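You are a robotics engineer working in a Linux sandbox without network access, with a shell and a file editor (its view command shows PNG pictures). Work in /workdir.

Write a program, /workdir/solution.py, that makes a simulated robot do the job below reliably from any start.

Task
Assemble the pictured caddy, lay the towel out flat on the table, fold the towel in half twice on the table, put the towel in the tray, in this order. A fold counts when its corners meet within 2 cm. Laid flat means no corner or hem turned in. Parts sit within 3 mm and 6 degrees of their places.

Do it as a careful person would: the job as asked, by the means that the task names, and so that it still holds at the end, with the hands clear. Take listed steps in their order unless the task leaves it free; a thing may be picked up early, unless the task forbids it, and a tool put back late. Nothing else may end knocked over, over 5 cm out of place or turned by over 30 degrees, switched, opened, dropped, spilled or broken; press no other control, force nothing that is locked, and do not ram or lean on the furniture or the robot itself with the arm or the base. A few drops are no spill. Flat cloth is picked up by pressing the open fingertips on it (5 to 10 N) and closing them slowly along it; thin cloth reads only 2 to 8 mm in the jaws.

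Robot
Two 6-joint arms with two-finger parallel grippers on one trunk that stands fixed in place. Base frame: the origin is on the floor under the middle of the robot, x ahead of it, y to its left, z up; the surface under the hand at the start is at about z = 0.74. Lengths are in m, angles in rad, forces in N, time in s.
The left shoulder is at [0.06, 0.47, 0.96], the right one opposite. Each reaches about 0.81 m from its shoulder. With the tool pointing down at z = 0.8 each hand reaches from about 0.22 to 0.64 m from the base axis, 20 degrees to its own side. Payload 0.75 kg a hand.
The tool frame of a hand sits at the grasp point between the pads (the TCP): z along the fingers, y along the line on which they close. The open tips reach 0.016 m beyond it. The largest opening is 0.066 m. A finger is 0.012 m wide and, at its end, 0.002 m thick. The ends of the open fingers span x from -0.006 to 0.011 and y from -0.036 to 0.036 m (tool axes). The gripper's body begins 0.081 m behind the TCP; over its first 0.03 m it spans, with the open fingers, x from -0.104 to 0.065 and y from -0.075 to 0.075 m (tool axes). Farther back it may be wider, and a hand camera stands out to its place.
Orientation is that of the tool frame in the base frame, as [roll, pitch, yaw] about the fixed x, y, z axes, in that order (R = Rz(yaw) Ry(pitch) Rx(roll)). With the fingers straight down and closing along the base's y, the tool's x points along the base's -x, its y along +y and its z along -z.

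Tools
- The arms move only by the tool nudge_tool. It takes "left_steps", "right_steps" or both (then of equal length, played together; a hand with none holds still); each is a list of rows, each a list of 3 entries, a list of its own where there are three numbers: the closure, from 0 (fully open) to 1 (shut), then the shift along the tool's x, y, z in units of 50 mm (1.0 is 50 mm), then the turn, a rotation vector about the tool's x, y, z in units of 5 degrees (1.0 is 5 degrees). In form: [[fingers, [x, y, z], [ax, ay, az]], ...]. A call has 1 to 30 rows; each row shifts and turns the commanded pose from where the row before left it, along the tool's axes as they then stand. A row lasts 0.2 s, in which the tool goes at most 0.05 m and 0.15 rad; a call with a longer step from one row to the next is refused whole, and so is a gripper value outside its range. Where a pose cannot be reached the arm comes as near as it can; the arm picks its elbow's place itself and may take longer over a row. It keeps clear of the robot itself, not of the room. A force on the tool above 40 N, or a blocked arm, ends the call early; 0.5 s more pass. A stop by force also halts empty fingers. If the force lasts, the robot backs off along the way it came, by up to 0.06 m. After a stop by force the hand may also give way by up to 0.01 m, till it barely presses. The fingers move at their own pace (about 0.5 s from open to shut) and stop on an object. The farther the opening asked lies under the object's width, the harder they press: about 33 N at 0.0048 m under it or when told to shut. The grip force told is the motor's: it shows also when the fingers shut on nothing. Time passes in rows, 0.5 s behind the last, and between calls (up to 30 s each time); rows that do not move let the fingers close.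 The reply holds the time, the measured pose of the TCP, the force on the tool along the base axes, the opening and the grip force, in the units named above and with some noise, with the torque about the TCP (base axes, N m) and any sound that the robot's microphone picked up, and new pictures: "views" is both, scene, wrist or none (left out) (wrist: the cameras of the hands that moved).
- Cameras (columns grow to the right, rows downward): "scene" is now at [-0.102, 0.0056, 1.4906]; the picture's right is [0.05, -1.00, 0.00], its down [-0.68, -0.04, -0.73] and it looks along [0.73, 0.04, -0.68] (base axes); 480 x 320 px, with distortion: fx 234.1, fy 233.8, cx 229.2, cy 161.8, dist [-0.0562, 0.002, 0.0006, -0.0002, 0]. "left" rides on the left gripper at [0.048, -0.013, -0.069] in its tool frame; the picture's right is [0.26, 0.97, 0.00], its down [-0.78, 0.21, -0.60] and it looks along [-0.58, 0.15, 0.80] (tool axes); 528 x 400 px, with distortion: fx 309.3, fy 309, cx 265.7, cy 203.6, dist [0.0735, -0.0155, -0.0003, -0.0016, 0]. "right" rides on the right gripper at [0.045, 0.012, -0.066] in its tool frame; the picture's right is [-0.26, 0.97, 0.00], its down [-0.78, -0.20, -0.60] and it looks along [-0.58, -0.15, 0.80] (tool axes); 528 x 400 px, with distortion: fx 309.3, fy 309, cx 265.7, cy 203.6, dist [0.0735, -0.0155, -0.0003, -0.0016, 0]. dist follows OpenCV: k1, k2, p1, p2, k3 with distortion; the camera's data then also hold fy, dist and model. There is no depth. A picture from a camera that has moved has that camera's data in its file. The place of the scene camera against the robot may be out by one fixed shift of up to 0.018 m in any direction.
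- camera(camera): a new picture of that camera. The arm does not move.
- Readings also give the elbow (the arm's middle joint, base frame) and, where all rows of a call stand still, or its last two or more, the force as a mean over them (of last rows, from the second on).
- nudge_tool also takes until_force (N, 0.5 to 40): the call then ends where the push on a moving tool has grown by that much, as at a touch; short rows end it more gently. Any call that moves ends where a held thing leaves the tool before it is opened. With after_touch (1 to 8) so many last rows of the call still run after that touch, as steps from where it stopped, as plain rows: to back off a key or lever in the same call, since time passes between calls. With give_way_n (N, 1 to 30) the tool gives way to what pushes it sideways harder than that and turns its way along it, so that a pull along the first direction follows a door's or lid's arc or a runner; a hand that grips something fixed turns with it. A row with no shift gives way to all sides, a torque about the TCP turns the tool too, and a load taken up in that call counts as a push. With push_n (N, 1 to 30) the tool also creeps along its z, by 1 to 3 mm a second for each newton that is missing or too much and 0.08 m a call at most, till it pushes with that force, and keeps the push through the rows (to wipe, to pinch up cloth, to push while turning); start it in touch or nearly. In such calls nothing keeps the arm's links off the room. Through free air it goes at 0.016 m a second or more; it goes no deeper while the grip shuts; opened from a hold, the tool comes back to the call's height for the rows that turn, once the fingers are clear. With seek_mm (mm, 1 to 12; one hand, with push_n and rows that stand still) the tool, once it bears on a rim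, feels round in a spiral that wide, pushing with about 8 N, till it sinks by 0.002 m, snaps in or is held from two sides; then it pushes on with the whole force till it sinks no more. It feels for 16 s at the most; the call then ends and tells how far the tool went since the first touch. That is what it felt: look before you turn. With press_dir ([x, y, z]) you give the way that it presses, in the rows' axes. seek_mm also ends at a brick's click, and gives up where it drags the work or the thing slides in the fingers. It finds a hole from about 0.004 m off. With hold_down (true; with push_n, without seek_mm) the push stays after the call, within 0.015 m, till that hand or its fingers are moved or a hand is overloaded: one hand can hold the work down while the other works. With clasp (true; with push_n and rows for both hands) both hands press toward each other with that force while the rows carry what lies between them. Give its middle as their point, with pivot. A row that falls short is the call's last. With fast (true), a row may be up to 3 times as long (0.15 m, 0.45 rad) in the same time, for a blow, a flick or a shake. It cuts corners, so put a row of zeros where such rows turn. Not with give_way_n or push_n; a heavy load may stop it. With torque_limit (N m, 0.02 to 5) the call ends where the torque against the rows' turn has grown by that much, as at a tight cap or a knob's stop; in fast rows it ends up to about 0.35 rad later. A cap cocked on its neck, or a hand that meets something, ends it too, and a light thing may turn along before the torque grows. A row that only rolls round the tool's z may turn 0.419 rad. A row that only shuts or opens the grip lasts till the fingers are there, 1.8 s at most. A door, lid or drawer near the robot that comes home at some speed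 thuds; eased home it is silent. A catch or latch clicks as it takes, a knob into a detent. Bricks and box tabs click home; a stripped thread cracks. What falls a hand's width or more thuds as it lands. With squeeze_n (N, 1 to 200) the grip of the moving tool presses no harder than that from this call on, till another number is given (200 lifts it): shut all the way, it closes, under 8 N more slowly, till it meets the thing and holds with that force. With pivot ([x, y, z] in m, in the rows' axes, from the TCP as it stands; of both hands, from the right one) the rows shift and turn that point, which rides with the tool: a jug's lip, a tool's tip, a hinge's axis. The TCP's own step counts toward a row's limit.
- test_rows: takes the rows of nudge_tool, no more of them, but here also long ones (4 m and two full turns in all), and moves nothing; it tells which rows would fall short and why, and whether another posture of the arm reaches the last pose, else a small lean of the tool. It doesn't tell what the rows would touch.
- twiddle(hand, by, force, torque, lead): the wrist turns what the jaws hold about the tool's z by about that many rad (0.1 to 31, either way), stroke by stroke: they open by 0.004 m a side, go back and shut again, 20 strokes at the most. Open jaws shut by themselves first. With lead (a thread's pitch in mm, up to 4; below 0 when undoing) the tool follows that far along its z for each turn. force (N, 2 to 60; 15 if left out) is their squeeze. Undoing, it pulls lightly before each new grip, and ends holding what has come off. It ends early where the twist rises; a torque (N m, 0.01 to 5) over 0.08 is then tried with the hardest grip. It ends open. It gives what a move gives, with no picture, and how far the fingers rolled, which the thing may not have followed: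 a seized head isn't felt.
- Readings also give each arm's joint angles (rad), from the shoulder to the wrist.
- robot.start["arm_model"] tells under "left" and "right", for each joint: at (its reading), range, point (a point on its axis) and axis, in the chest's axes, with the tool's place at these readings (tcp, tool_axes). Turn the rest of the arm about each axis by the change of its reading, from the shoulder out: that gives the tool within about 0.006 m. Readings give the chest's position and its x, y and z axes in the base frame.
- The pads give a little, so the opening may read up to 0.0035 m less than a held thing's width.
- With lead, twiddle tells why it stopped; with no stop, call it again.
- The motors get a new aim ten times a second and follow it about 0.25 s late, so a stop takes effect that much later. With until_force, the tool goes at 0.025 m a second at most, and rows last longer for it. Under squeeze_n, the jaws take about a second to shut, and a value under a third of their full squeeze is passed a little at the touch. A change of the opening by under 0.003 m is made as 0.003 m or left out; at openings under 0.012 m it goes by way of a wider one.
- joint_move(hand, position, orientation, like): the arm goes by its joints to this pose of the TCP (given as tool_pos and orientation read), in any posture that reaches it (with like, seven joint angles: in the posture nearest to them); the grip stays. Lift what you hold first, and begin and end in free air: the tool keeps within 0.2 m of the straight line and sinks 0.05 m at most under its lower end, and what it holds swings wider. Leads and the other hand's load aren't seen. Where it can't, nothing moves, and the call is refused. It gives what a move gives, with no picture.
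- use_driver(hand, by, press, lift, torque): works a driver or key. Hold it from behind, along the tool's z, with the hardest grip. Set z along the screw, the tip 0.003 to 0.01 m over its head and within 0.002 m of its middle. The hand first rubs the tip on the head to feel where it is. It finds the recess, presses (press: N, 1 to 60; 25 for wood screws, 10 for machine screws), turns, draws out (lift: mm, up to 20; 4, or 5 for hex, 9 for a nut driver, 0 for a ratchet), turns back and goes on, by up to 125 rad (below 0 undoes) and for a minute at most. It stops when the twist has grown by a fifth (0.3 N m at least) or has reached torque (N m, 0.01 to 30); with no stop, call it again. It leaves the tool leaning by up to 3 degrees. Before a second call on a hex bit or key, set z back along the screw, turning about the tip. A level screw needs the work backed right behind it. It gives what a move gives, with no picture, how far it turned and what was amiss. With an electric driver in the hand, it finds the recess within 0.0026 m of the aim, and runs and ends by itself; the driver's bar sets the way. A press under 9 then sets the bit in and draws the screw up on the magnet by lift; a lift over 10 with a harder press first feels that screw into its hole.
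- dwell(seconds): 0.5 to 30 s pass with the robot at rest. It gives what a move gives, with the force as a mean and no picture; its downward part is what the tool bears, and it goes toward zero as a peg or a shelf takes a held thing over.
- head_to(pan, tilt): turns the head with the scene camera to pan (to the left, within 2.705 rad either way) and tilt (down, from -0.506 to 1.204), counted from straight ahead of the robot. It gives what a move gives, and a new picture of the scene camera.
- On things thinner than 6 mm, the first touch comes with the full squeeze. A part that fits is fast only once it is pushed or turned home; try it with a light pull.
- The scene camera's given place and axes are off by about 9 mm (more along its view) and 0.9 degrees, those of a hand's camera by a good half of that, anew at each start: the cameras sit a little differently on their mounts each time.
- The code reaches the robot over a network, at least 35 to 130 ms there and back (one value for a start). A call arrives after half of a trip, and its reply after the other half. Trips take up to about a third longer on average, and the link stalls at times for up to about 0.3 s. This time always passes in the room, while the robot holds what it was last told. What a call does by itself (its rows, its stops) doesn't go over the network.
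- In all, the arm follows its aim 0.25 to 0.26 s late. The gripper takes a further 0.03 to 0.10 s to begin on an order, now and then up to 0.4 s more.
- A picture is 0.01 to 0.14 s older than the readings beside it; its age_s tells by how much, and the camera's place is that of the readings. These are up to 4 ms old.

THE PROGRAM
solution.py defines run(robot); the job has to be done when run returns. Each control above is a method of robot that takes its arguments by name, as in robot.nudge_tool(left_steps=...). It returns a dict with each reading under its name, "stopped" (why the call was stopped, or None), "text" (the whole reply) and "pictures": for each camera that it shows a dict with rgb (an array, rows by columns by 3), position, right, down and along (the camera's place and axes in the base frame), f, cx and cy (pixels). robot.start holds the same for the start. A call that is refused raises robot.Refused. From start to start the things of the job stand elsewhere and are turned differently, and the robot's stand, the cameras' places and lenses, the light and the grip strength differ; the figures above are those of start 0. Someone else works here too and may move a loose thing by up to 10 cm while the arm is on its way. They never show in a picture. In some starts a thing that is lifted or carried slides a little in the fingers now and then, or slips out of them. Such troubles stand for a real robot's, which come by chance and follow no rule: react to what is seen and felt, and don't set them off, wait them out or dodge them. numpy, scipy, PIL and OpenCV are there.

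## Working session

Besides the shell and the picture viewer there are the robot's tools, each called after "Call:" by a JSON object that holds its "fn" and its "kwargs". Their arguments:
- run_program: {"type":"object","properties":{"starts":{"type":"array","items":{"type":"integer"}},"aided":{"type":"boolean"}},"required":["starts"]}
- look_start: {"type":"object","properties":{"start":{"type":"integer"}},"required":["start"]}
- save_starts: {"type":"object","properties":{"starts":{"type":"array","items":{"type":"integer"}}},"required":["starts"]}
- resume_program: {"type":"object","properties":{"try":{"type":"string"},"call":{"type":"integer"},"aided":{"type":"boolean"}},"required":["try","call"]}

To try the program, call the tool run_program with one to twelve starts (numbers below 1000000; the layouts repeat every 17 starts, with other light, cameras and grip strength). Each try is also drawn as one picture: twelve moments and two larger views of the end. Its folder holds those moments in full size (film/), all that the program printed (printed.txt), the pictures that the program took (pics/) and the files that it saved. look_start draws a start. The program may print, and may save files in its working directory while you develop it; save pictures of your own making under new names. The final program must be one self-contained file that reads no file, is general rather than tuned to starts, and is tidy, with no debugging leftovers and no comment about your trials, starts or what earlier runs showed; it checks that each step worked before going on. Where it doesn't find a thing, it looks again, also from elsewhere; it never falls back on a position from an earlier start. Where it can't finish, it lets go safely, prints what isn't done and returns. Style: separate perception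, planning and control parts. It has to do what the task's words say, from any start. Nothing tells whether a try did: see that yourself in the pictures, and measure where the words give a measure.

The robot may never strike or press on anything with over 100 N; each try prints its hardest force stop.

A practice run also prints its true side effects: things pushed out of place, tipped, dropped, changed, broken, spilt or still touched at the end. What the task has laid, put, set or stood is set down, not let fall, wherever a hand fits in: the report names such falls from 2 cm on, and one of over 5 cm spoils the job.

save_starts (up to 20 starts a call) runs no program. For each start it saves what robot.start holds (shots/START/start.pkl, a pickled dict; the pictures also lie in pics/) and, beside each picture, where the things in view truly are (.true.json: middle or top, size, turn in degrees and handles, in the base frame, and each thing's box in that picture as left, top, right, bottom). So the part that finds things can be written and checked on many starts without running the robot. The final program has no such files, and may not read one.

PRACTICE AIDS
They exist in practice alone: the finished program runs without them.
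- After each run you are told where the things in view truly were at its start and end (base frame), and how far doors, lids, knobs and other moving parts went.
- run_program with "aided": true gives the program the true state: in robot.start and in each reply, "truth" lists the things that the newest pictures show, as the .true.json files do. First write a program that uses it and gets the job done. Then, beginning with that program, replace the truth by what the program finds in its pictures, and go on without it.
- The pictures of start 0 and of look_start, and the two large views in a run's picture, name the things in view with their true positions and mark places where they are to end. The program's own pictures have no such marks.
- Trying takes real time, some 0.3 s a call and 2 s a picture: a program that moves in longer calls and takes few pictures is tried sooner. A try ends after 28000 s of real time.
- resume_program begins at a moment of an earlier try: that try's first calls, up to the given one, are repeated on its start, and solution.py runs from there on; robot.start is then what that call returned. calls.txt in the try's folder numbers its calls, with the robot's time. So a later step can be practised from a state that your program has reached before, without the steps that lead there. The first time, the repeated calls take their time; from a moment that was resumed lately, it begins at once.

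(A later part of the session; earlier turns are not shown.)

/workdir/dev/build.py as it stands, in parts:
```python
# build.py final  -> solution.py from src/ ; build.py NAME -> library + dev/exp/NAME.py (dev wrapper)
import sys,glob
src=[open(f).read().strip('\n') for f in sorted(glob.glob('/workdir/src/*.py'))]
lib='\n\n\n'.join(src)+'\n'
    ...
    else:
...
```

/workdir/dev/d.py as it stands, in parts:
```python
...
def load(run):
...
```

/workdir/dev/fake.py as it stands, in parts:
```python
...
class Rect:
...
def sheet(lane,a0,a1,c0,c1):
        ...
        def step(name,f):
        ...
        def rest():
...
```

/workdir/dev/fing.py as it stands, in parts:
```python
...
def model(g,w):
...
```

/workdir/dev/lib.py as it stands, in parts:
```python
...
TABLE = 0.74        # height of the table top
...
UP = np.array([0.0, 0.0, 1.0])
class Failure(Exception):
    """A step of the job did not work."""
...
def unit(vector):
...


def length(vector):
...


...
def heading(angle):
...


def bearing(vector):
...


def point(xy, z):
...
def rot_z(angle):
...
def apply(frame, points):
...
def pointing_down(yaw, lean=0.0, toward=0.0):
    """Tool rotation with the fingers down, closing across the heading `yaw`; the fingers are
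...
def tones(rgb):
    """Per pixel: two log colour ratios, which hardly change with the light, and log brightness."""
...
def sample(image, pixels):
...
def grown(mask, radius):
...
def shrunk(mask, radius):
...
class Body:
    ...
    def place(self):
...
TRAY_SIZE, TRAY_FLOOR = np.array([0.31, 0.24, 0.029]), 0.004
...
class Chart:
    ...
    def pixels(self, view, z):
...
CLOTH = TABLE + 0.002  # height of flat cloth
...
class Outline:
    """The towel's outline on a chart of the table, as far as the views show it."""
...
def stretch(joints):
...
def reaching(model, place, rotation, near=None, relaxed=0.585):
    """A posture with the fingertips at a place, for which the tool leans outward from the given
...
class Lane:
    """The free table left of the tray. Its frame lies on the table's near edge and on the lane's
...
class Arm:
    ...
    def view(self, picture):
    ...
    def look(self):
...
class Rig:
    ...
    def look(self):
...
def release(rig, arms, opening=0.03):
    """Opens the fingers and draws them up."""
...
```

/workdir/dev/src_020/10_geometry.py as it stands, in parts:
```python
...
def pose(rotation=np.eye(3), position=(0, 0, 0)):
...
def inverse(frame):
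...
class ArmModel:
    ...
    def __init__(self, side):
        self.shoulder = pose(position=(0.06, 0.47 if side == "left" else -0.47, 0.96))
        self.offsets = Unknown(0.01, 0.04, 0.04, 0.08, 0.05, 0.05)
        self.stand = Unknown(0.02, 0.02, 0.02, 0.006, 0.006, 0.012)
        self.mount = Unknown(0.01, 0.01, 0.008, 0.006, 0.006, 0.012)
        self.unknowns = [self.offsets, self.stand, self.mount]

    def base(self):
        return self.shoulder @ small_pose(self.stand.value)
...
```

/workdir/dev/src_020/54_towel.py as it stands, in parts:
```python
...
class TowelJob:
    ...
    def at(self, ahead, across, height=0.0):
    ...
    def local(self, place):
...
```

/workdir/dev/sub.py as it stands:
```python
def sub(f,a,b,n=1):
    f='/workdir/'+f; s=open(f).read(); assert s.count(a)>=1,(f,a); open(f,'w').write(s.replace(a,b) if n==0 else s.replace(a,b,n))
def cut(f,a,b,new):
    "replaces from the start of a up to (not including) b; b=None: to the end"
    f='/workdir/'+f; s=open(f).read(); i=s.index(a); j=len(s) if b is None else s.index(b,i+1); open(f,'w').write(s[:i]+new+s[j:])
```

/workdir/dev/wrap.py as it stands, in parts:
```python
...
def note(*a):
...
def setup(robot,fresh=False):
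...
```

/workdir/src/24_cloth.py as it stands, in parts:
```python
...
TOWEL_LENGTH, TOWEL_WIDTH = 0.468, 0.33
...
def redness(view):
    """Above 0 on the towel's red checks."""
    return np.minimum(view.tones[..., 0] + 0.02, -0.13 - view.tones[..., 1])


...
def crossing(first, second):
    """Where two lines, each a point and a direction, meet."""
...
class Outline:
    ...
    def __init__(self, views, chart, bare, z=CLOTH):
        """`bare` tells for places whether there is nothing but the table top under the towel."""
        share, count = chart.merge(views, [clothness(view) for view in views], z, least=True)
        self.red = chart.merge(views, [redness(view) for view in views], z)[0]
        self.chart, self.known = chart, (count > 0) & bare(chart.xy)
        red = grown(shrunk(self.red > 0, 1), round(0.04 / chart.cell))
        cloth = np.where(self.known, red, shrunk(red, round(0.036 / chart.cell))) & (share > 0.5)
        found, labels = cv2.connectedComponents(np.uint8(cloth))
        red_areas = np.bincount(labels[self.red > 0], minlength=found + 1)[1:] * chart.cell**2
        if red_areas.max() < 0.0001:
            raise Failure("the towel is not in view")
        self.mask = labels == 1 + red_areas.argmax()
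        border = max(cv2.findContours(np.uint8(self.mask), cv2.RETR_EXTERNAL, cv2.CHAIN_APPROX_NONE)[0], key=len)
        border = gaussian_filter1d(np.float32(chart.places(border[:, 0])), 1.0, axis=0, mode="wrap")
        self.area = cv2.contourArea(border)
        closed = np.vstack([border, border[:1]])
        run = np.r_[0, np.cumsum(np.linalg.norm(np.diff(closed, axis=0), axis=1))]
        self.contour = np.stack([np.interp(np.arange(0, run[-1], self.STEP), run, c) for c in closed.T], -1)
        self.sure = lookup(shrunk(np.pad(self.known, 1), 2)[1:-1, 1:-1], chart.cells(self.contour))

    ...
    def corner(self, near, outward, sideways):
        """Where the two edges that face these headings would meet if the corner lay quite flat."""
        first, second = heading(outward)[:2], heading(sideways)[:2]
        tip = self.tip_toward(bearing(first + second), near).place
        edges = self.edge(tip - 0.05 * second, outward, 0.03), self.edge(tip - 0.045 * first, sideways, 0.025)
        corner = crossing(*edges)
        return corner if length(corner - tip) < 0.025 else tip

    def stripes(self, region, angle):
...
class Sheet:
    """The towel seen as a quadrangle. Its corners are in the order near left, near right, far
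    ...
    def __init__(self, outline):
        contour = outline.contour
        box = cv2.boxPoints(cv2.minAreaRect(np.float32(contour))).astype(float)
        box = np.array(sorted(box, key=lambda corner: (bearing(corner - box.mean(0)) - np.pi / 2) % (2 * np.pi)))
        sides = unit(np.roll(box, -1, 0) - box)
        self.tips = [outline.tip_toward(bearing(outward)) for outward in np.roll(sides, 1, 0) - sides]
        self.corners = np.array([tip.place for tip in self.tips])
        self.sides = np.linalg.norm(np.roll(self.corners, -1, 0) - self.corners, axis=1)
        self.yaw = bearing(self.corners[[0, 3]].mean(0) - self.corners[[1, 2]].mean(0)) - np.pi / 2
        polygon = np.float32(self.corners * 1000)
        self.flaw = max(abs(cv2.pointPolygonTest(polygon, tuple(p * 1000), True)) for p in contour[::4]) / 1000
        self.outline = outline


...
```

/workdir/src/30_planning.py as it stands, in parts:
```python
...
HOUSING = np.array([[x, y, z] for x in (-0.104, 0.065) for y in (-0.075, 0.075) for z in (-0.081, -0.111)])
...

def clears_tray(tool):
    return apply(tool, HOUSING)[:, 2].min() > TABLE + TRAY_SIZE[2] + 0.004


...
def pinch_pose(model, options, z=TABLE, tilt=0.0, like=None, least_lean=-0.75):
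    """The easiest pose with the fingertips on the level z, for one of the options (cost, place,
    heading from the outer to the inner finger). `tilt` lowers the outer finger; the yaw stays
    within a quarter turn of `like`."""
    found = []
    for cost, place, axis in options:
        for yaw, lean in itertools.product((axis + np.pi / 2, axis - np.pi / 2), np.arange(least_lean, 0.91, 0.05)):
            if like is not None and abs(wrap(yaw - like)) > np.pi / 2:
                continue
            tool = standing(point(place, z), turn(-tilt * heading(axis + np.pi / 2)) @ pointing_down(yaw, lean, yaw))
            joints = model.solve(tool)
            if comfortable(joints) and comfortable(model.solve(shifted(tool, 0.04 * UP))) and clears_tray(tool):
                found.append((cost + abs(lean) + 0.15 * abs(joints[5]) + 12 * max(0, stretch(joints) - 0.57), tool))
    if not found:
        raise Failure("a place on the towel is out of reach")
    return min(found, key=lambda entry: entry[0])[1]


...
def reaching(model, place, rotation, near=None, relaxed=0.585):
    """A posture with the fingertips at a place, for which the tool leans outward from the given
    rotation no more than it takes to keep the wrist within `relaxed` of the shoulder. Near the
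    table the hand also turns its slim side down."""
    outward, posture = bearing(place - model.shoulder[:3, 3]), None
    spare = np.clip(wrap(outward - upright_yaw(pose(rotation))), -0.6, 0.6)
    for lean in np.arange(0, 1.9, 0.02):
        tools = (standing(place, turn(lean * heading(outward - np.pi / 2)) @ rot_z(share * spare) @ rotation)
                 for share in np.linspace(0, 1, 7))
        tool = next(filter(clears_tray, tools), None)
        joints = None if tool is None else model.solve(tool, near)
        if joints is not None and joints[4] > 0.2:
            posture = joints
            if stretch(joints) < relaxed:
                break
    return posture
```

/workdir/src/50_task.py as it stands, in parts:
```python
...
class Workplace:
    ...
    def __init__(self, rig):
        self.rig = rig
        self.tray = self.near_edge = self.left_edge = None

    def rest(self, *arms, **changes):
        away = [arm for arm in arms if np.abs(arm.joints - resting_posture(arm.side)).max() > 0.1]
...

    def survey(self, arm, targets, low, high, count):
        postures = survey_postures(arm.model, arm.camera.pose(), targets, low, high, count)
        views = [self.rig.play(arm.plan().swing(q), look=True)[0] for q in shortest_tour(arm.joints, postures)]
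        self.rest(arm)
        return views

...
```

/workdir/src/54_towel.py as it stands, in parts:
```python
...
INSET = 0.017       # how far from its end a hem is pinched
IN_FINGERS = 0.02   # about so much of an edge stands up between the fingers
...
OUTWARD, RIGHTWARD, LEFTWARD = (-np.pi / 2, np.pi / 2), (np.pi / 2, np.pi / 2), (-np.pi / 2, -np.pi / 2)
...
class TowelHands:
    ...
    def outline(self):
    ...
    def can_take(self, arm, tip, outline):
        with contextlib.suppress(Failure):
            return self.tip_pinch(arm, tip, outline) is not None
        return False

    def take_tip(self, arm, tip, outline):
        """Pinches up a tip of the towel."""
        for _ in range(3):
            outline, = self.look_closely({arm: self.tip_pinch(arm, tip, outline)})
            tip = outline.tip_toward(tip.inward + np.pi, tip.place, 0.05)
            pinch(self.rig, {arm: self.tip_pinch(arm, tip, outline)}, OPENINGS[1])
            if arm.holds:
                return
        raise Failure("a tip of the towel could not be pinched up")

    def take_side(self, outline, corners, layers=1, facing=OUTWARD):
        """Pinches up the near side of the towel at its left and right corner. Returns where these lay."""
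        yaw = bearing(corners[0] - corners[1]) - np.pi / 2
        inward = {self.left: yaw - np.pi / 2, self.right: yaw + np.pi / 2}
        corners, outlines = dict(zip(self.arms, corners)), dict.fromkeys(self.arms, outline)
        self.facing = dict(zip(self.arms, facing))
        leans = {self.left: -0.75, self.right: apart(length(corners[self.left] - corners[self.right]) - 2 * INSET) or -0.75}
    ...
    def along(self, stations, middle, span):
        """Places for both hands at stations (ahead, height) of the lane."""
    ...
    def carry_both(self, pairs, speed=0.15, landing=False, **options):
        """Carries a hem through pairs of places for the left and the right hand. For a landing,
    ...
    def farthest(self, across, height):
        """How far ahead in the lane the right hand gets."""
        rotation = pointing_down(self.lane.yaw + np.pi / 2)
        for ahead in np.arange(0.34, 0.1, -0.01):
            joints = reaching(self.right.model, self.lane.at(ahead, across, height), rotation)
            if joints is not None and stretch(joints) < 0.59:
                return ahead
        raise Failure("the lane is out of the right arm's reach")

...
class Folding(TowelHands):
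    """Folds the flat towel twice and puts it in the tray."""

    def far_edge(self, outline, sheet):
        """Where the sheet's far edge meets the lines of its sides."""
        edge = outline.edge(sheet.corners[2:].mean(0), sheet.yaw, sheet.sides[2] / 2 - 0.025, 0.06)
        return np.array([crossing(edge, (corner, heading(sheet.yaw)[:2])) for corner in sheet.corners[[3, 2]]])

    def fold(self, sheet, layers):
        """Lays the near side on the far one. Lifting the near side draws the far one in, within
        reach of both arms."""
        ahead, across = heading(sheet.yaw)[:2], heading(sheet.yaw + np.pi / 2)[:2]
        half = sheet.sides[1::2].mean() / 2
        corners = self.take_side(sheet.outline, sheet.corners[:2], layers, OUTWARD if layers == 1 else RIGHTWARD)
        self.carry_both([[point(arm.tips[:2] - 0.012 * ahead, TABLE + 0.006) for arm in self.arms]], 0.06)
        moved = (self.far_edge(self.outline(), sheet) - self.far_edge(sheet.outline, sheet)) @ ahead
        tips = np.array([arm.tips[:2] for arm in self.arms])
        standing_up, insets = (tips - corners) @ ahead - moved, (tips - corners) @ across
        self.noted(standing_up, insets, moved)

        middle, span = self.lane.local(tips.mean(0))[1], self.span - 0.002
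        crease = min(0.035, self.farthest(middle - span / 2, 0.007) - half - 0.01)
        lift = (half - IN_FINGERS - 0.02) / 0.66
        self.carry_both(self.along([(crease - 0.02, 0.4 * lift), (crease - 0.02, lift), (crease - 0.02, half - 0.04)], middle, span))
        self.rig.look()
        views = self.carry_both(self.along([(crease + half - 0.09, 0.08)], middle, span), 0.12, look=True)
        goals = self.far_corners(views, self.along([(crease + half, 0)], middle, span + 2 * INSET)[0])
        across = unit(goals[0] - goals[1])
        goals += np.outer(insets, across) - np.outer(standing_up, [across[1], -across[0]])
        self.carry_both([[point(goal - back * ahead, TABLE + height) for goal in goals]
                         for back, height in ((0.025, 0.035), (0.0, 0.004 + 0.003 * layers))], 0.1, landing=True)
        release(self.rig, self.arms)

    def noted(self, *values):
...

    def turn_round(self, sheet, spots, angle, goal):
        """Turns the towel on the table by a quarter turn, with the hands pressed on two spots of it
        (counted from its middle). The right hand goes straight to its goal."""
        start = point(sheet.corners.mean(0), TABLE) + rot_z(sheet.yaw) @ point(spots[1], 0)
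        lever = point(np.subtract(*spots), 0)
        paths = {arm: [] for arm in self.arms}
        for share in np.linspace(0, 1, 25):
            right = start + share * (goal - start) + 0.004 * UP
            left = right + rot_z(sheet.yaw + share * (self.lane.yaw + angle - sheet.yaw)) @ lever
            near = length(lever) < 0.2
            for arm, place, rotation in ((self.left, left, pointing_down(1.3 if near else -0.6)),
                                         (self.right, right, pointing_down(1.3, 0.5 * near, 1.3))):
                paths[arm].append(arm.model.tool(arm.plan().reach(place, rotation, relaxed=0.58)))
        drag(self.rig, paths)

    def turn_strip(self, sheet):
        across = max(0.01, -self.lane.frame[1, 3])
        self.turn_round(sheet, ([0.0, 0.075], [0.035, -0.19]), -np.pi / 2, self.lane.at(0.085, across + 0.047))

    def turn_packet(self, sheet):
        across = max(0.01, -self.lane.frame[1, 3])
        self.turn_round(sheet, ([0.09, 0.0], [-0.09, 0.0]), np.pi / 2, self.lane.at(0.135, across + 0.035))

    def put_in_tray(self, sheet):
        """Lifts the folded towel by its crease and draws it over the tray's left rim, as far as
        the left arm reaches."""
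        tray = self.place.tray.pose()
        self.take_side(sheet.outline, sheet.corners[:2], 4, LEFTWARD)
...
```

View /workdir/view/a.png

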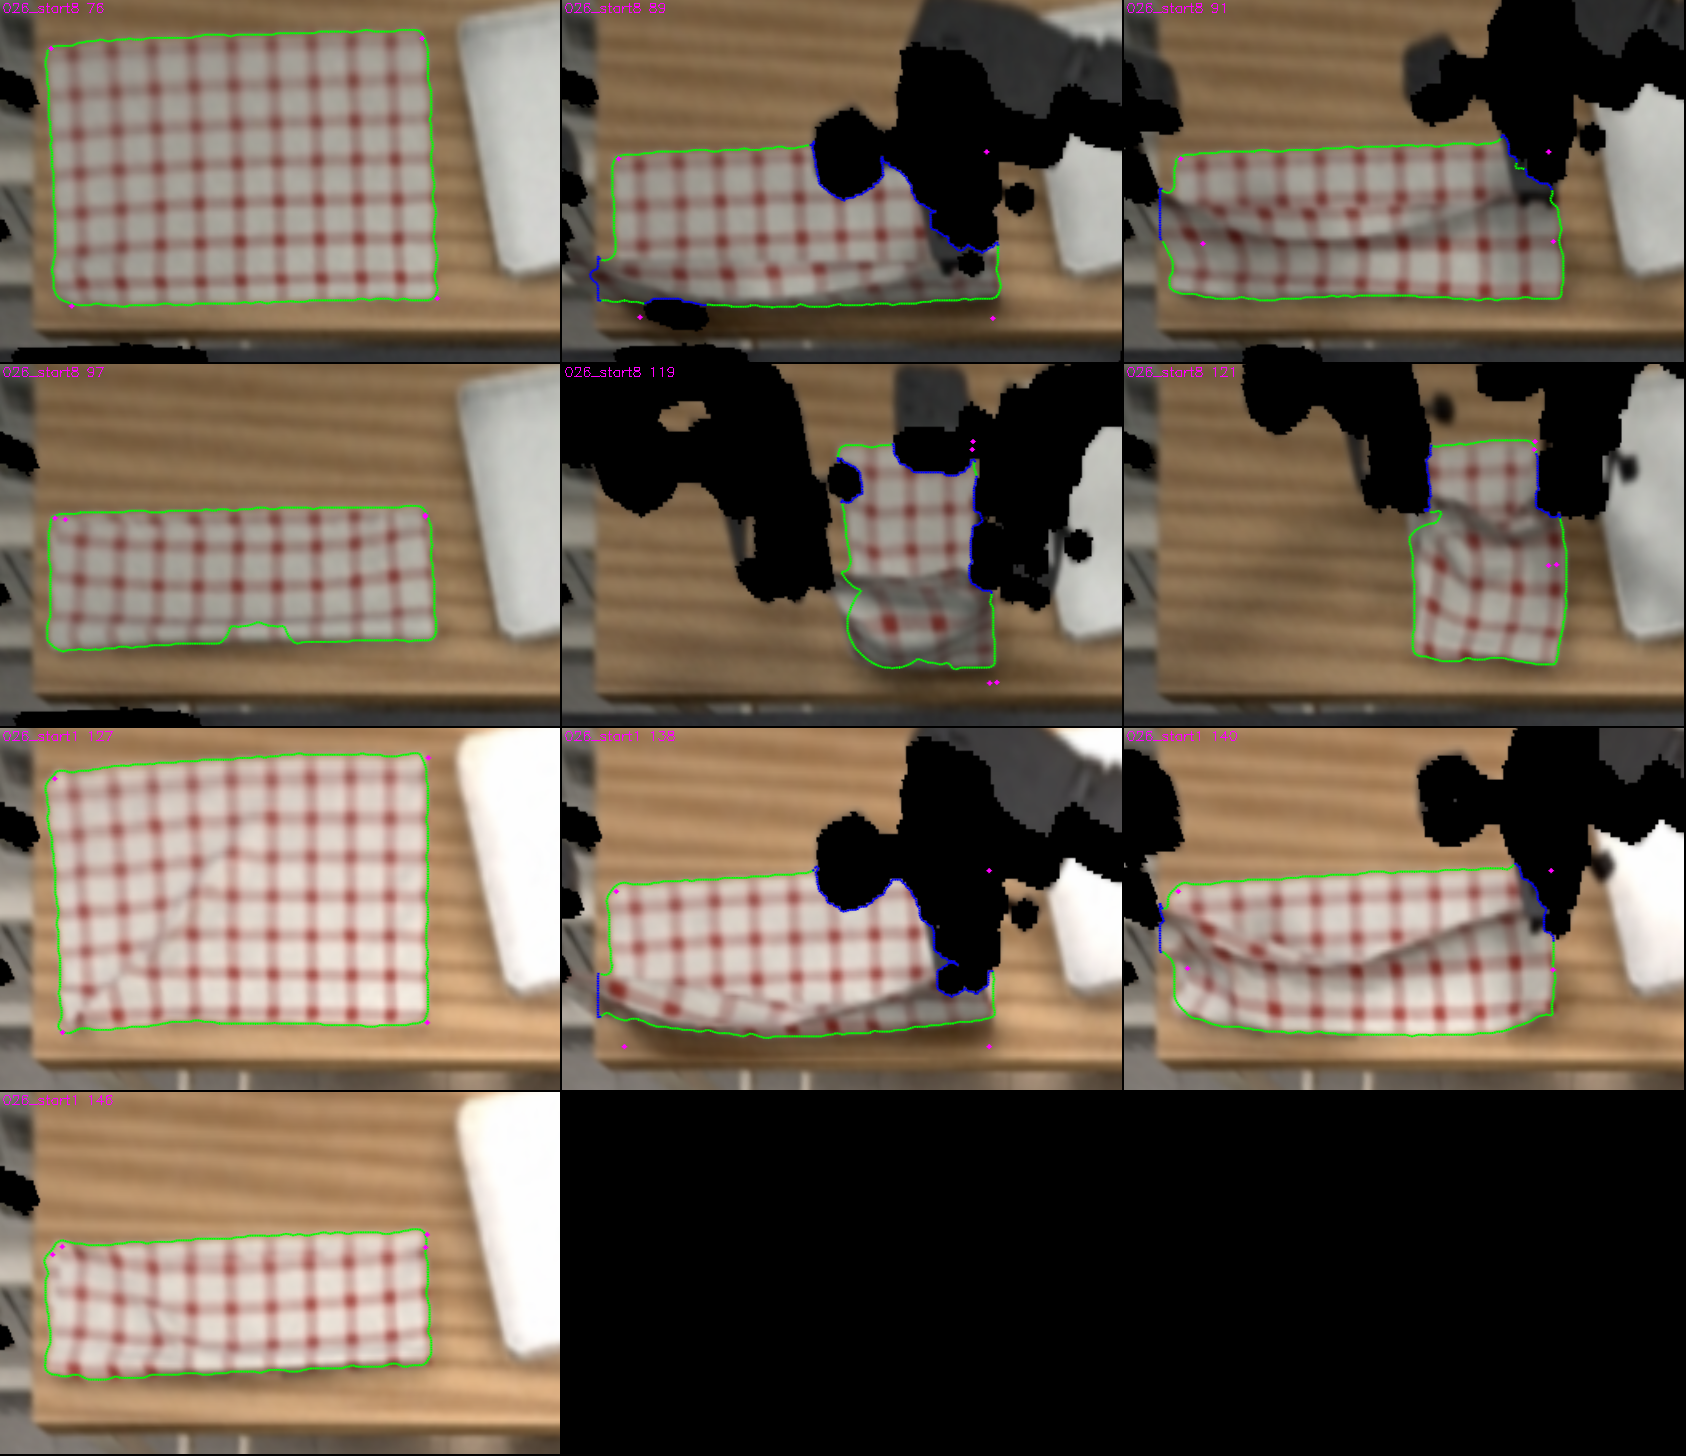

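```bash
cd /workdir/dev && cat > t18.py <<'E'
from d import *
# colours of stripes/white on the flat towel in the scene camera, by start
for run,call in (('026_start8',76),('026_start1',127),('026_start5',81),('026_start16',119),('026_start0',None),('026_start2',None),('026_start3',None),('026_start4',None)):
    rig,V,T=load(run); w=rig.w; lane=Lane(w.near_edge,w.left_edge,w.tray)
    vs=[v for v in V['scene'] if v.call==call] or [max(V['scene'],key=lambda v:v.truth.get('towel',{}).get('lies_open',0))]
    v=vs[0]; o=Outline([v],lane.chart,w.bare); px=lane.chart.pixels(v,CLOTH); t=sample(v.tones,px)
    inn=shrunk(o.mask,5); out=o.known&~grown(o.mask,6)&(lane.chart.xy[...,0]<.68)
    P=lambda x:np.percentile(x,[.1,2,25,50,75,90,98,99.9]).round(2)
    print(run,v.call,'\n  rg in',P(t[inn][:,0]),'out',P(t[out][:,0]),'\n  gb in',P(t[inn][:,1]),'out',P(t[out][:,1]),'\n  red',P(o.red[inn]),P(o.red[out]))
E
python t18.py
```

```text
026_start8 76 
  rg in [-0.21 -0.21 -0.17 -0.12 -0.06  0.05  0.21  0.38] out [-0.26 -0.21 -0.03 -0.01  0.    0.01  0.02  0.03] 
  gb in [-0.29 -0.29 -0.28 -0.28 -0.27 -0.27 -0.25 -0.23] out [-0.3  -0.28 -0.04 -0.02  0.01  0.07  0.12  0.32] 
  red [-0.19 -0.19 -0.15 -0.1  -0.04  0.06  0.13  0.14] [-0.45 -0.25 -0.14 -0.12 -0.09 -0.08 -0.06 -0.04]
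026_start1 127 
  rg in [-0.23 -0.23 -0.19 -0.14 -0.08  0.02  0.18  0.36] out [-0.28 -0.26 -0.05 -0.03 -0.01  0.02  0.03  0.04] 
  gb in [-0.31 -0.3  -0.29 -0.29 -0.29 -0.28 -0.27 -0.24] out [-0.28 -0.21 -0.05 -0.03  0.01  0.09  0.18  0.34] 
  red [-0.21 -0.21 -0.17 -0.12 -0.06  0.04  0.13  0.15] [-0.47 -0.31 -0.15 -0.11 -0.08 -0.07 -0.05 -0.04]
026_start5 81 
  rg in [-0.27 -0.26 -0.19 -0.12 -0.07  0.04  0.2   0.34] out [-0.27 -0.24 -0.07 -0.01  0.01  0.02  0.03  0.03] 
  gb in [-0.32 -0.29 -0.26 -0.26 -0.25 -0.24 -0.22 -0.2 ] out [-0.34 -0.21 -0.04 -0.01  0.02  0.08  0.19  0.33] 
  red [-0.25 -0.24 -0.17 -0.1  -0.05  0.05  0.1   0.11] [-0.46 -0.32 -0.15 -0.13 -0.1  -0.08 -0.07 -0.05]
026_start16 119 
  rg in [-0.2  -0.2  -0.16 -0.11 -0.05  0.07  0.27  0.45] out [-0.26 -0.21 -0.03 -0.01  0.    0.01  0.02  0.03] 
  gb in [-0.28 -0.28 -0.27 -0.27 -0.27 -0.26 -0.24 -0.21] out [-0.29 -0.27 -0.04 -0.02  0.    0.04  0.14  0.31] 
  red [-0.18 -0.18 -0.14 -0.09 -0.03  0.07  0.12  0.13] [-0.44 -0.27 -0.14 -0.12 -0.1  -0.09 -0.07 -0.05]
026_start0 47 
  rg in [-0.21 -0.2  -0.15 -0.1  -0.06  0.05  0.19  0.29] out [-0.28 -0.21 -0.03 -0.    0.01  0.02  0.03  0.04] 
  gb in [-0.28 -0.28 -0.27 -0.27 -0.26 -0.25 -0.23 -0.21] out [-0.3  -0.27 -0.05 -0.02  0.01  0.04  0.16  0.33] 
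  red [-0.19 -0.18 -0.13 -0.08 -0.04  0.06  0.11  0.12] [-0.46 -0.29 -0.15 -0.12 -0.1  -0.08 -0.06 -0.04]
026_start2 229 
  rg in [-0.22 -0.21 -0.16 -0.11 -0.06  0.03  0.16  0.3 ] out [-0.27 -0.21 -0.05 -0.01  0.01  0.03  0.04  0.04] 
  gb in [-0.31 -0.3  -0.29 -0.27 -0.26 -0.25 -0.24 -0.21] out [-0.31 -0.27 -0.05 -0.    0.02  0.12  0.18  0.29] 
  red [-0.2  -0.19 -0.14 -0.09 -0.04  0.05  0.12  0.15] [-0.42 -0.31 -0.16 -0.13 -0.1  -0.07 -0.05 -0.03]
026_start3 46 
  rg in [-0.2  -0.2  -0.19 -0.11 -0.05  0.07  0.29  0.44] out [-0.28 -0.21 -0.02 -0.01  0.01  0.02  0.03  0.04] 
  gb in [-0.27 -0.27 -0.27 -0.26 -0.26 -0.25 -0.23 -0.2 ] out [-0.29 -0.27 -0.03 -0.01  0.01  0.03  0.17  0.29] 
  red [-0.18 -0.18 -0.17 -0.09 -0.03  0.08  0.11  0.13] [-0.42 -0.3  -0.14 -0.12 -0.1  -0.09 -0.06 -0.04]
026_start4 122 
  rg in [-0.21 -0.2  -0.16 -0.11 -0.06  0.05  0.21  0.38] out [-0.28 -0.22 -0.12 -0.02 -0.    0.01  0.02  0.03] 
  gb in [-0.28 -0.28 -0.27 -0.27 -0.26 -0.26 -0.25 -0.23] out [-0.29 -0.27 -0.06 -0.02  0.01  0.07  0.16  0.3 ] 
  red [-0.19 -0.18 -0.14 -0.09 -0.04  0.07  0.12  0.14] [-0.43 -0.29 -0.15 -0.13 -0.1  -0.08 -0.05 -0.04]
```

```bash
cd /workdir/dev && cat > e.py <<'E'
from sub import *
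f='src/24_cloth.py'
sub(f,"return np.minimum(view.tones[..., 0] + 0.02, -0.13 - view.tones[..., 1])","return np.minimum(view.tones[..., 0] + 0.035, -0.12 - view.tones[..., 1])")
sub(f,"red = grown(shrunk(self.red > 0, 1), round(0.04 / chart.cell))","red = grown(shrunk(self.red > 0, 1), round(0.054 / chart.cell))")
sub(f,"shrunk(red, round(0.036 / chart.cell))","shrunk(red, round(0.05 / chart.cell))")
sub(f,'''        edges = self.edge(tip - 0.05 * second, outward, 0.03), self.edge(tip - 0.045 * first, sideways, 0.025)
        corner = crossing(*edges)
        return corner if length(corner - tip) < 0.025 else tip
''','''        with contextlib.suppress(Failure):
            corner = crossing(self.edge(tip - 0.05 * second, outward, 0.03), self.edge(tip - 0.045 * first, sideways, 0.025))
            if length(corner - tip) < 0.025:
                return corner
        return tip

    def far_corners(self, guesses, yaw):
        """The left and right end of the edge that faces a heading; one of them may be hidden."""
        ahead, width = heading(yaw)[:2], length(guesses[0] - guesses[1])
        edge = self.edge(guesses.mean(0), yaw, width / 2 - 0.02, 0.05)
        leftward, found = edge[1] * np.sign(edge[1] @ (guesses[0] - guesses[1])), []
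        for side, guess in zip((1, -1), guesses):
            with contextlib.suppress(Failure):
                below = crossing(edge, (guess, ahead)) - 0.04 * ahead
                end = crossing(edge, (self.edge(below, yaw + side * np.pi / 2, 0.028, 0.05)[0], [leftward[1], -leftward[0]]))
                found.append(end - side * leftward * width / 2)
        if not found:
            raise Failure("the towel's far corners are hidden")
        return np.mean(found, 0) + np.outer([1, -1], leftward) * width / 2
''')
sub(f,'''        self.corners = np.array([tip.place for tip in self.tips])
        self.sides = np.linalg.norm(np.roll(self.corners, -1, 0) - self.corners, axis=1)
''','''        self.corners = np.array([outline.corner(tip.place, bearing(before), bearing(-after))
                                 for tip, before, after in zip(self.tips, np.roll(sides, 1, 0), sides)])
        self.sides = np.linalg.norm(np.roll(self.corners, -1, 0) - self.corners, axis=1)
''')
f='src/54_towel.py'
cut(f,"    def far_edge(self","    def turn_round",'''    def fold(self, sheet, layers):
        """Lays the near side on the far one. Lifting the near side draws the far one in, within
        reach of both arms."""
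        ahead, across = heading(sheet.yaw)[:2], heading(sheet.yaw + np.pi / 2)[:2]
        half = (TOWEL_WIDTH if layers == 1 else TOWEL_LENGTH) / 2
        corners = self.take_side(sheet.outline, sheet.corners[:2], layers, OUTWARD if layers == 1 else RIGHTWARD)
        tips = np.array([arm.tips[:2] for arm in self.arms])
        insets = (tips - corners) @ across

        middle, span = self.lane.local(tips.mean(0))[1], self.span - 0.002
        crease = min(0.035, self.farthest(middle - span / 2, 0.007) - half - 0.005)
        lift = (half - IN_FINGERS - 0.02) / 0.66
        self.carry_both(self.along([(crease - 0.02, 0.4 * lift), (crease - 0.02, lift), (crease - 0.02, half - 0.04)], middle, span))
        views = [self.rig.look()]
        self.carry_both(self.along([(crease + half - 0.1, 0.08)], middle, span), 0.12)
        guesses = np.array(self.along([(crease + half, 0)], middle, sheet.sides[2])[0])[:, :2]
        goals = Outline(views + [self.rig.look()], self.lane.chart, self.place.bare).far_corners(guesses, self.lane.yaw)
        across = unit(goals[0] - goals[1])
        ahead = np.array([across[1], -across[0]])
        goals += np.outer(insets, across) - IN_FINGERS * ahead
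        self.carry_both([[point(goal - back * ahead, TABLE + height) for goal in goals]
                         for back, height in ((0.025, 0.035), (0.0, 0.004 + 0.003 * layers))], 0.1, landing=True)
        release(self.rig, self.arms)

''')
cut(f,"    def turn_strip","    def turn_packet",'''    def turn_strip(self, sheet):
        """Turns the once folded towel lengthwise. The left hand presses as near to its end as it
        can follow, and the towel ends as far left as the right hand can fold it."""
        border = next((across for across in np.arange(0.12, 0.01, -0.01) if self.farthest(across + INSET, 0.007) > 0.255), 0.01)
        goal, rotation = self.lane.at(0.07, border + 0.047, 0.004), pointing_down(-0.6)
        for lever in np.arange(0.38, 0.25, -0.005):
            joints = reaching(self.left.model, goal + rot_z(self.lane.yaw) @ [lever, 0.035, 0], rotation)
            if joints is not None and stretch(joints) < 0.597:
                break
        self.turn_round(sheet, ([0.0, lever - 0.19], [0.035, -0.19]), -np.pi / 2, goal - 0.004 * UP)

''')
E
python e.py && python build.py && cat > t19.py <<'E'
from d import *
for run,calls,W in (('026_start8',(89,91),76),('026_start1',(138,140),127),('026_start8',(119,121),108),('026_start1',(169,171),157)):
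    rig,V,T=load(run); w=rig.w; lane=Lane(w.near_edge,w.left_edge,w.tray); g={v.call:v for v in V['scene']}
    s=Sheet(Outline([g[W]],lane.chart,w.bare)); c0=apply(w.toMine,g[W].truth['towel']['own_corners'])
    print(run,W,'sides',s.sides,'flaw',round(s.flaw,3),'corner-truth',[((k-c0[np.linalg.norm(c0[:,:2]-k,axis=1).argmin(),:2])*1000).round() for k in s.corners])
    c=apply(w.toMine,g[calls[1]].truth['towel']['own_corners']); c=c[c[:,2]<.77]; c=c[np.argsort(-c[:,1])][:,:2]
    wd=s.sides[2]; mid=c.mean(0)+([0,.08] if wd<.3 else 0)+.01
    try: r=Outline([g[k] for k in calls],lane.chart,w.bare).far_corners(mid+np.array([[0,wd/2],[0,-wd/2]]),lane.yaw); print(r,c)
    except Failure as f: print(f)
for run,k in (('026_start8',97),('026_start1',146)):
    rig,V,T=load(run); w=rig.w; lane=Lane(w.near_edge,w.left_edge,w.tray); g={v.call:v for v in V['scene']}
    s=Sheet(Outline([g[k]],lane.chart,w.bare)); print(s.sides,s.flaw,apply(w.toMine,g[k].truth['towel']['own_corners']),s.corners)
E
python t19.py; cat fake.py
```

```text
026_start8 76 sides [0.481 0.338 0.478 0.318] flaw 0.009 corner-truth [array([ 3., 26.]), array([-4.,  1.]), array([10., -6.]), array([-1.,  8.])]
# kinematic dry run: a robot that reaches every command exactly, to test planning code without the simulator
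from d import *
import lib
OLD=Arm.joints,Arm.width,Arm.read
def dry(run,call=None):
    Arm.joints,Arm.width,Arm.read=OLD
    rig,V,T=load(run); w=rig.w; J={a:resting_posture(a.side) for a in (rig.left,rig.right)}
    Arm.joints=property(lambda s:J[s]); Arm.width=property(lambda s:.002 if s.opening==0 else s.opening); Arm.read=lambda s,n:np.array([0,0,20.])
    def play(*ms,look=False,**o):
        for m in ms:
            Q=np.array([s[0] for s in m.steps]); jump=np.abs(np.diff(Q,axis=0)).max()
            if jump>(.6 if o.get('fast') else .3): print('   jump',m.arm.side,round(jump,2),(i:=np.abs(np.diff(Q,axis=0)).max(1).argmax()),len(Q),Q[i].round(2),Q[i+1].round(2),fingertips(m.arm.model.tool(Q[i])))
            J[m.arm],m.arm.opening,m.arm.press=m.steps[-1]
        rig.time+=max(len(m.steps) for m in ms)*.2+1
        return [None]*len(ms)
    def grip(arms,op,rows,**o):
        for a in arms: a.opening=op
    rig.play=play; rig.grip=grip; rig.time=0; rig.J=J; rig.look=lambda:None
    return rig,w
class Rect:
    "stands for an outline: a rectangle"
    def __init__(s,c): s.c=np.array(c)[:,:2]; s.poly=np.float32(s.c*1000)
    def border(s,inner,inward):
        P=inner[:2]+np.arange(.02,-.07,-.001)[:,None]*heading(inward)[:2]; k=[i for i,p in enumerate(P) if cv2.pointPolygonTest(s.poly,tuple(p*1000),False)>0]
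        return P[k[-1]] if k else inner[:2]
    def corner(s,near,*a): return s.c[np.linalg.norm(s.c-near[:2],axis=1).argmin()]
    def edge(s,m,o,*a): return m[:2],heading(o+np.pi/2)[:2]
def sheet(lane,a0,a1,c0,c1):
    class S: pass
    s=S(); s.corners=np.array([lane.at(*p)[:2] for p in ((a0,c1),(a0,c0),(a1,c0),(a1,c1))]); s.yaw=lane.yaw; s.sides=np.array([c1-c0,a1-a0]*2); s.outline=Rect(s.corners); return s
if __name__=='__main__':
    for n in (sys.argv[1:] or (0,1,2,3,4,5,8,16)):
        rig,w=dry(f'020_start{n}'); S=Spreading(w); F=Folding(w); L,R=rig.left,rig.right; lane=S.lane; print('==',n,'lane',lane.frame[:2,3],round(lane.width,3),'tray',w.tray.place[:2],round(np.degrees(w.tray.yaw)))
        cur=[None]
        def closely(s,poses):
            rig.play(*[a.plan().swing(backed_off(a.model,T,.12),.25,opening=OPENING) for a,T in poses.items()]); return [cur[0]]*len(poses)
        TowelHands.look_closely=closely; Folding.far_corners=lambda s,v,g:np.array(g)[:,:2]; Folding.outline=lambda s:cur[0]
        def step(name,f):
            try: f(); print('  ',name,'ok',round(rig.time),[(lane.local(a.tips).round(3).tolist(),round(np.degrees(np.arccos(min(1,-a.tool[2,2]))))) for a in (L,R)])
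            except Failure as e: print('  ',name,'FAIL',e)
        def rest():
            w.rest(L,R); L.opening=R.opening=OPENING
        def tip(a,c,inward):
            class T: pass
            t=T(); t.place=lane.at(a,c)[:2]; t.inward=inward; t.inside=lambda d:t.place+d*heading(inward)[:2]; return t
        class Any:
            def border(s,inner,inward): return inner[:2]-.02*heading(inward)[:2]
            def tip_toward(s,o,near=None,*a): return tip(*lane.local(near),o+np.pi) if near is not None else tip(.08,.05,.25)
            def tips(s,*a): return [tip(.07,.07,0)]
        cur[0]=Any(); Spreading.outline=lambda s:cur[0]
        step('diag',lambda:S.take_diagonal(tip(.28,.42,-1.6),cur[0])); step('D',S.take_long_hem); step('hem',lambda:S.turn_hem_in(.4)); rest()
        S.take_diagonal(tip(.28,.42,-1.6),cur[0]); Any.tips=lambda s,*a:[tip(.07,.27,0)]; step('B',S.take_long_hem); step('hem',lambda:S.turn_hem_in(.4)); rest()
        s=sheet(lane,.06,.3,0,.468); cur[0]=s.outline
        step('side',lambda:S.take_side(s.outline,s.corners[:2])); step('fling',lambda:S.fling_flat(.43)); rest()
        s=sheet(lane,.035,.365,0,.468); cur[0]=s.outline; step('fold1',lambda:F.fold(s,1)); rest()
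        s=sheet(lane,.035,.2,0,.468); step('turn',lambda:F.turn_strip(s)); rest()
        c=max(.01,-lane.frame[1,3])
        s=sheet(lane,.04,.508,c,c+.165); cur[0]=s.outline; step('fold2',lambda:F.fold(s,2)); rest()
        s=sheet(lane,.02,.25,c,c+.165); step('turn2',lambda:F.turn_packet(s)); rest()
        s=sheet(lane,.055,.22,c+.01,c+.24); cur[0]=s.outline; step('tray',lambda:F.put_in_tray(s)); print('     in tray',[apply(inverse(w.tray.pose()),a.tips).round(3) for a in (L,R)]); rest()Traceback (most recent call last):
  File "/workdir/dev/t19.py", line 8, in <module>
    try: r=Outline([g[k] for k in calls],lane.chart,w.bare).far_corners(mid+np.array([[0,wd/2],[0,-wd/2]]),lane.yaw); print(r,c)
           ~~~~~~~~~~~~~~~~~~~~~~~~~~~~~~~~~~~~~~~~~~~~~~~~~~~~~~~~~~~~^^^^^^^^^^^^^^^^^^^^^^^^^^^^^^^^^^^^^^^^^^^^^
  File "/workdir/dev/lib.py", line 824, in far_corners
    end = crossing(edge, (self.edge(below, yaw + side * np.pi / 2, 0.028, 0.05)[0], [leftward[1], -leftward[0]]))
  File "/workdir/dev/lib.py", line 716, in crossing
    steps = np.linalg.lstsq(np.column_stack([first[1], -second[1]]), second[0] - first[0], rcond=None)[0]
                                                       ^^^^^^^^^^
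TypeError: bad operand type for unary -: 'list'
```

```bash
cd /workdir/dev && cat > e.py <<'E'
from sub import *
f='src/24_cloth.py'
sub(f,'''                end = crossing(edge, (self.edge(below, yaw + side * np.pi / 2, 0.028, 0.05)[0], [leftward[1], -leftward[0]]))
''','''                beside, _, _ = self.edge(below, yaw + side * np.pi / 2, 0.028, 0.05)
                end = edge[0] + (beside - edge[0]) @ leftward * leftward
''')
f='dev/fake.py'
sub(f,"Folding.far_corners=lambda s,v,g:np.array(g)[:,:2];","lib.Outline=lambda *a:type('O',(),{'far_corners':lambda s,g,y:g})();")
sub(f,'''        c=max(.01,-lane.frame[1,3])
''','''        c=lane.local(R.tips)[1]-.047; print('     border',round(c,3),'lever',round(length(L.tips-R.tips),3))
''')
sub(f,"step('turn',lambda:F.turn_strip(s)); rest()","step('turn',lambda:F.turn_strip(s))")
sub(f,"s=sheet(lane,.04,.508,c,c+.165)","rest(); s=sheet(lane,.03,.498,c,c+.165)")
E
python e.py && python build.py && python t19.py; python fake.py 0 1 3 5 8 16 2>&1 | grep -E '==|turn|fold|border|tray|Error|FAIL|jump'
```

```text
026_start8 76 sides [0.481 0.338 0.478 0.318] flaw 0.009 corner-truth [array([ 3., 26.]), array([-4.,  1.]), array([10., -6.]), array([-1.,  8.])]
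[[0.47  0.518]
 [0.488 0.04 ]] [[0.465 0.51 ]
 [0.473 0.05 ]]
026_start1 127 sides [0.458 0.334 0.478 0.318] flaw 0.012 corner-truth [array([3., 1.]), array([-2., -2.]), array([2., 2.]), array([ 3., 12.])]
[[0.512 0.52 ]
 [0.537 0.043]] [[0.503 0.508]
 [0.529 0.042]]
026_start8 108 sides [0.174 0.479 0.172 0.404] flaw 0.052 corner-truth [array([-19., 162.]), array([-9., -7.]), array([2., 3.]), array([-70., 157.])]
[[0.557 0.239]
 [0.57  0.067]] [[0.556 0.068]
 [0.566 0.067]]
026_start1 157 sides [0.175 0.485 0.17  0.379] flaw 0.076 corner-truth [array([-12., 158.]), array([-3.,  1.]), array([19., -2.]), array([-90., 129.])]
[[0.607 0.25 ]
 [0.626 0.08 ]] [[0.46  0.14 ]
 [0.615 0.082]
 [0.611 0.075]]
[0.488 0.169 0.479 0.171] 0.006236448685431781 [[0.472 0.049 0.744]
 [0.474 0.049 0.752]
 [0.471 0.512 0.741]
 [0.469 0.499 0.743]] [[0.304 0.523]
 [0.317 0.035]
 [0.486 0.042]
 [0.475 0.521]]
[0.476 0.169 0.477 0.167] 0.009076989485748501 [[0.529 0.042 0.749]
 [0.513 0.044 0.744]
 [0.514 0.498 0.751]
 [0.504 0.51  0.741]] [[0.354 0.512]
 [0.365 0.036]
 [0.534 0.045]
 [0.52  0.521]]
== 0 lane [ 0.241 -0.006] 0.49 tray [ 0.469 -0.197] -6
   fold1 ok 168 [([0.18, 0.451], 0), ([0.18, 0.017], 11)]
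   turn ok 189 [([0.45, 0.182], 34), ([0.07, 0.147], 23)]
     border 0.1 lever 0.382
   fold2 ok 214 [([0.235, 0.248], 0), ([0.235, 0.117], 46)]
   turn2 ok 235 [([0.135, 0.225], 0), ([0.135, 0.045], 29)]
   tray ok 261 [([0.11, -0.195], 45), ([0.303, -0.216], 0)]
     in tray [array([-0.117, -0.017,  0.082]), array([ 0.077, -0.017,  0.082])]
== 1 lane [0.294 0.035] 0.502 tray [ 0.541 -0.144] 13
   fold1 ok 171 [([0.18, 0.451], 0), ([0.18, 0.017], 37)]
   turn ok 192 [([0.4, 0.092], 45), ([0.07, 0.057], 17)]
     border 0.01 lever 0.332
   fold2 ok 218 [([0.235, 0.158], 0), ([0.235, 0.027], 46)]
   turn2 ok 238 [([0.135, 0.225], 0), ([0.135, 0.045], 29)]
   tray ok 264 [([0.13, -0.192], 42), ([0.319, -0.148], 22)]
     in tray [array([-0.117,  0.013,  0.082]), array([0.077, 0.013, 0.082])]
== 3 lane [0.247 0.1  ] 0.488 tray [ 0.471 -0.082] -16
   fold1 ok 170 [([0.18, 0.451], 0), ([0.18, 0.017], 43)]
   turn FAIL the lane is out of the right arm's reach
     border -0.719 lever 1.123
   fold2 FAIL a place on the towel is out of reach
   turn2 FAIL the left arm cannot reach [ 0.48 -0.53  0.74]
   tray FAIL a place on the towel is out of reach
     in tray [array([-0.426,  0.537,  0.407]), array([-0.125, -0.545,  0.413])]
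== 5 lane [ 0.295 -0.05 ] 0.49 tray [ 0.544 -0.252] -10
   fold1 ok 171 [([0.18, 0.451], 0), ([0.18, 0.017], 14)]
   turn ok 191 [([0.41, 0.172], 45), ([0.07, 0.137], 16)]
     border 0.09 lever 0.342
   fold2 ok 216 [([0.235, 0.238], 0), ([0.235, 0.107], 46)]
   turn2 ok 236 [([0.135, 0.265], 0), ([0.135, 0.085], 29)]
   tray ok 262 [([0.144, -0.113], 47), ([0.335, -0.147], 16)]
     in tray [array([-0.117,  0.072,  0.082]), array([0.077, 0.072, 0.082])]
== 8 lane [0.251 0.034] 0.507 tray [ 0.481 -0.138] 10
   fold1 ok 171 [([0.18, 0.451], 0), ([0.18, 0.017], 26)]
   turn ok 191 [([0.45, 0.132], 40), ([0.07, 0.097], 22)]
     border 0.05 lever 0.382
   fold2 ok 217 [([0.235, 0.198], 0), ([0.235, 0.067], 46)]
   turn2 ok 238 [([0.135, 0.225], 0), ([0.135, 0.045], 29)]
   tray ok 264 [([0.119, -0.215], 42), ([0.31, -0.181], 5)]
     in tray [array([-0.117, -0.022,  0.082]), array([ 0.077, -0.022,  0.082])]
== 16 lane [ 0.295 -0.056] 0.49 tray [ 0.497 -0.269] -7
   fold1 ok 170 [([0.18, 0.451], 0), ([0.18, 0.017], 11)]
   turn ok 191 [([0.4, 0.172], 45), ([0.07, 0.137], 15)]
     border 0.09 lever 0.332
   fold2 ok 216 [([0.235, 0.238], 0), ([0.235, 0.107], 46)]
   turn2 ok 237 [([0.135, 0.271], 0), ([0.135, 0.091], 29)]
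   tray ok 263 [([0.095, -0.127], 45), ([0.287, -0.151], 2)]
     in tray [array([-0.117,  0.073,  0.082]), array([0.077, 0.073, 0.082])]
```

```bash
cd /workdir/dev && cat > e.py <<'E'
from sub import *
f='src/30_planning.py'
sub(f,'''def clears_tray(tool):
    return apply(tool, HOUSING)[:, 2].min() > TABLE + TRAY_SIZE[2] + 0.004
''','''def clears(model, tool):
    """Whether the gripper's body stays above what stands on the table."""
    corners = apply(tool, HOUSING)
    return (corners[:, 2] > model.floor(corners)).all()
''')
sub(f,"and clears_tray(tool):","and clears(model, tool):")
sub(f,"tool = next(filter(clears_tray, tools), None)","tool = next((tool for tool in tools if clears(model, tool)), None)")
sub(f,"np.arange(least_lean, 0.91, 0.05)","np.arange(least_lean, 0.96, 0.05)")
f='src/10_geometry.py'
sub(f,'''        self.unknowns = [self.offsets, self.stand, self.mount]
''','''        self.unknowns = [self.offsets, self.stand, self.mount]
        self.floor = lambda places: TABLE + 0.04  # the heights above which the gripper's body has to stay
''')
f='src/50_task.py'
sub(f,'''        self.tray = self.near_edge = self.left_edge = None
''','''        self.tray = self.near_edge = self.left_edge = None
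        rig.left.model.floor = rig.right.model.floor = self.floor
''')
sub(f,'''    def survey(self, arm''','''    def floor(self, places):
        """The heights that are safely above the table and the tray."""
        over_tray = (np.abs(apply(inverse(self.tray.pose()), places)[..., :2]) < TRAY_SIZE[:2] / 2 + 0.05).all(-1)
        return TABLE + (TRAY_SIZE[2] + 0.004 if over_tray.any() else 0.012)

    def survey(self, arm''')
f='src/54_towel.py'
sub(f,'''        for ahead in np.arange(0.34, 0.1, -0.01):''','''        for ahead in np.arange(0.34, 0.1, -0.005):''')
sub(f,'''        raise Failure("the lane is out of the right arm's reach")''','''        return 0.1''')
sub(f,"np.outer(insets, across) - IN_FINGERS * ahead","np.outer(insets, across) - (IN_FINGERS + 0.004) * ahead")
E
python e.py && python build.py && python fake.py 0 1 3 4 5 8 16 2>&1 | grep -E '==|fold2|border|in tray|Error|FAIL|jump'
cat > exp/w4.py <<'E'
@guarded
def run(robot):
    rig,w=setup(robot); F=Folding(w)
    sheet=Sheet(F.survey())
    if sheet.sides[0]>.4 and sheet.sides[1]>.25: F.fold(sheet,1); sheet=Sheet(F.survey()); note('HALF')
    if sheet.sides[0]>.4: F.turn_strip(sheet); sheet=Sheet(F.survey()); note('TURNED')
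    if sheet.sides[1]>.3: F.fold(sheet,2); sheet=Sheet(F.survey()); note('QUARTER')
    if sheet.sides[1]>.2: F.turn_packet(sheet); sheet=Sheet(F.survey()); note('TURNED2')
    F.put_in_tray(sheet); w.rest(rig.left,rig.right); corners(w,'tray')
E
python build.py w4
```

```text
== 0 lane [ 0.241 -0.006] 0.49 tray [ 0.469 -0.197] -6
     border 0.1 lever 0.382
   fold2 ok 214 [([0.231, 0.248], 0), ([0.231, 0.117], 46)]
     in tray [array([-0.117, -0.017,  0.082]), array([ 0.077, -0.017,  0.082])]
== 1 lane [0.294 0.035] 0.502 tray [ 0.541 -0.144] 13
     border 0.01 lever 0.347
   fold2 ok 217 [([0.231, 0.158], 0), ([0.231, 0.027], 46)]
     in tray [array([-0.117,  0.013,  0.082]), array([0.077, 0.013, 0.082])]
== 3 lane [0.247 0.1  ] 0.488 tray [ 0.471 -0.082] -16
     border 0.01 lever 0.382
   fold2 ok 216 [([0.206, 0.158], 0), ([0.206, 0.027], 46)]
     in tray [array([-0.117, -0.062,  0.082]), array([ 0.077, -0.062,  0.082])]
== 4 lane [0.244 0.083] 0.498 tray [ 0.429 -0.083] 7
     border 0.01 lever 0.382
   fold2 ok 217 [([0.221, 0.158], 0), ([0.221, 0.027], 46)]
     in tray [array([-0.117, -0.062,  0.082]), array([ 0.077, -0.062,  0.082])]
== 5 lane [ 0.295 -0.05 ] 0.49 tray [ 0.544 -0.252] -10
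     border 0.11 lever 0.357
   fold2 ok 216 [([0.231, 0.258], 0), ([0.231, 0.127], 46)]
     in tray [array([-0.117,  0.072,  0.082]), array([0.077, 0.072, 0.082])]
== 8 lane [0.251 0.034] 0.507 tray [ 0.481 -0.138] 10
     border 0.05 lever 0.382
   fold2 ok 217 [([0.231, 0.198], 0), ([0.231, 0.067], 46)]
     in tray [array([-0.117, -0.022,  0.082]), array([ 0.077, -0.022,  0.082])]
== 16 lane [ 0.295 -0.056] 0.49 tray [ 0.497 -0.269] -7
     border 0.11 lever 0.352
   fold2 ok 216 [([0.236, 0.258], 0), ([0.236, 0.127], 46)]
     in tray [array([-0.117,  0.073,  0.082]), array([0.077, 0.073, 0.082])]
```

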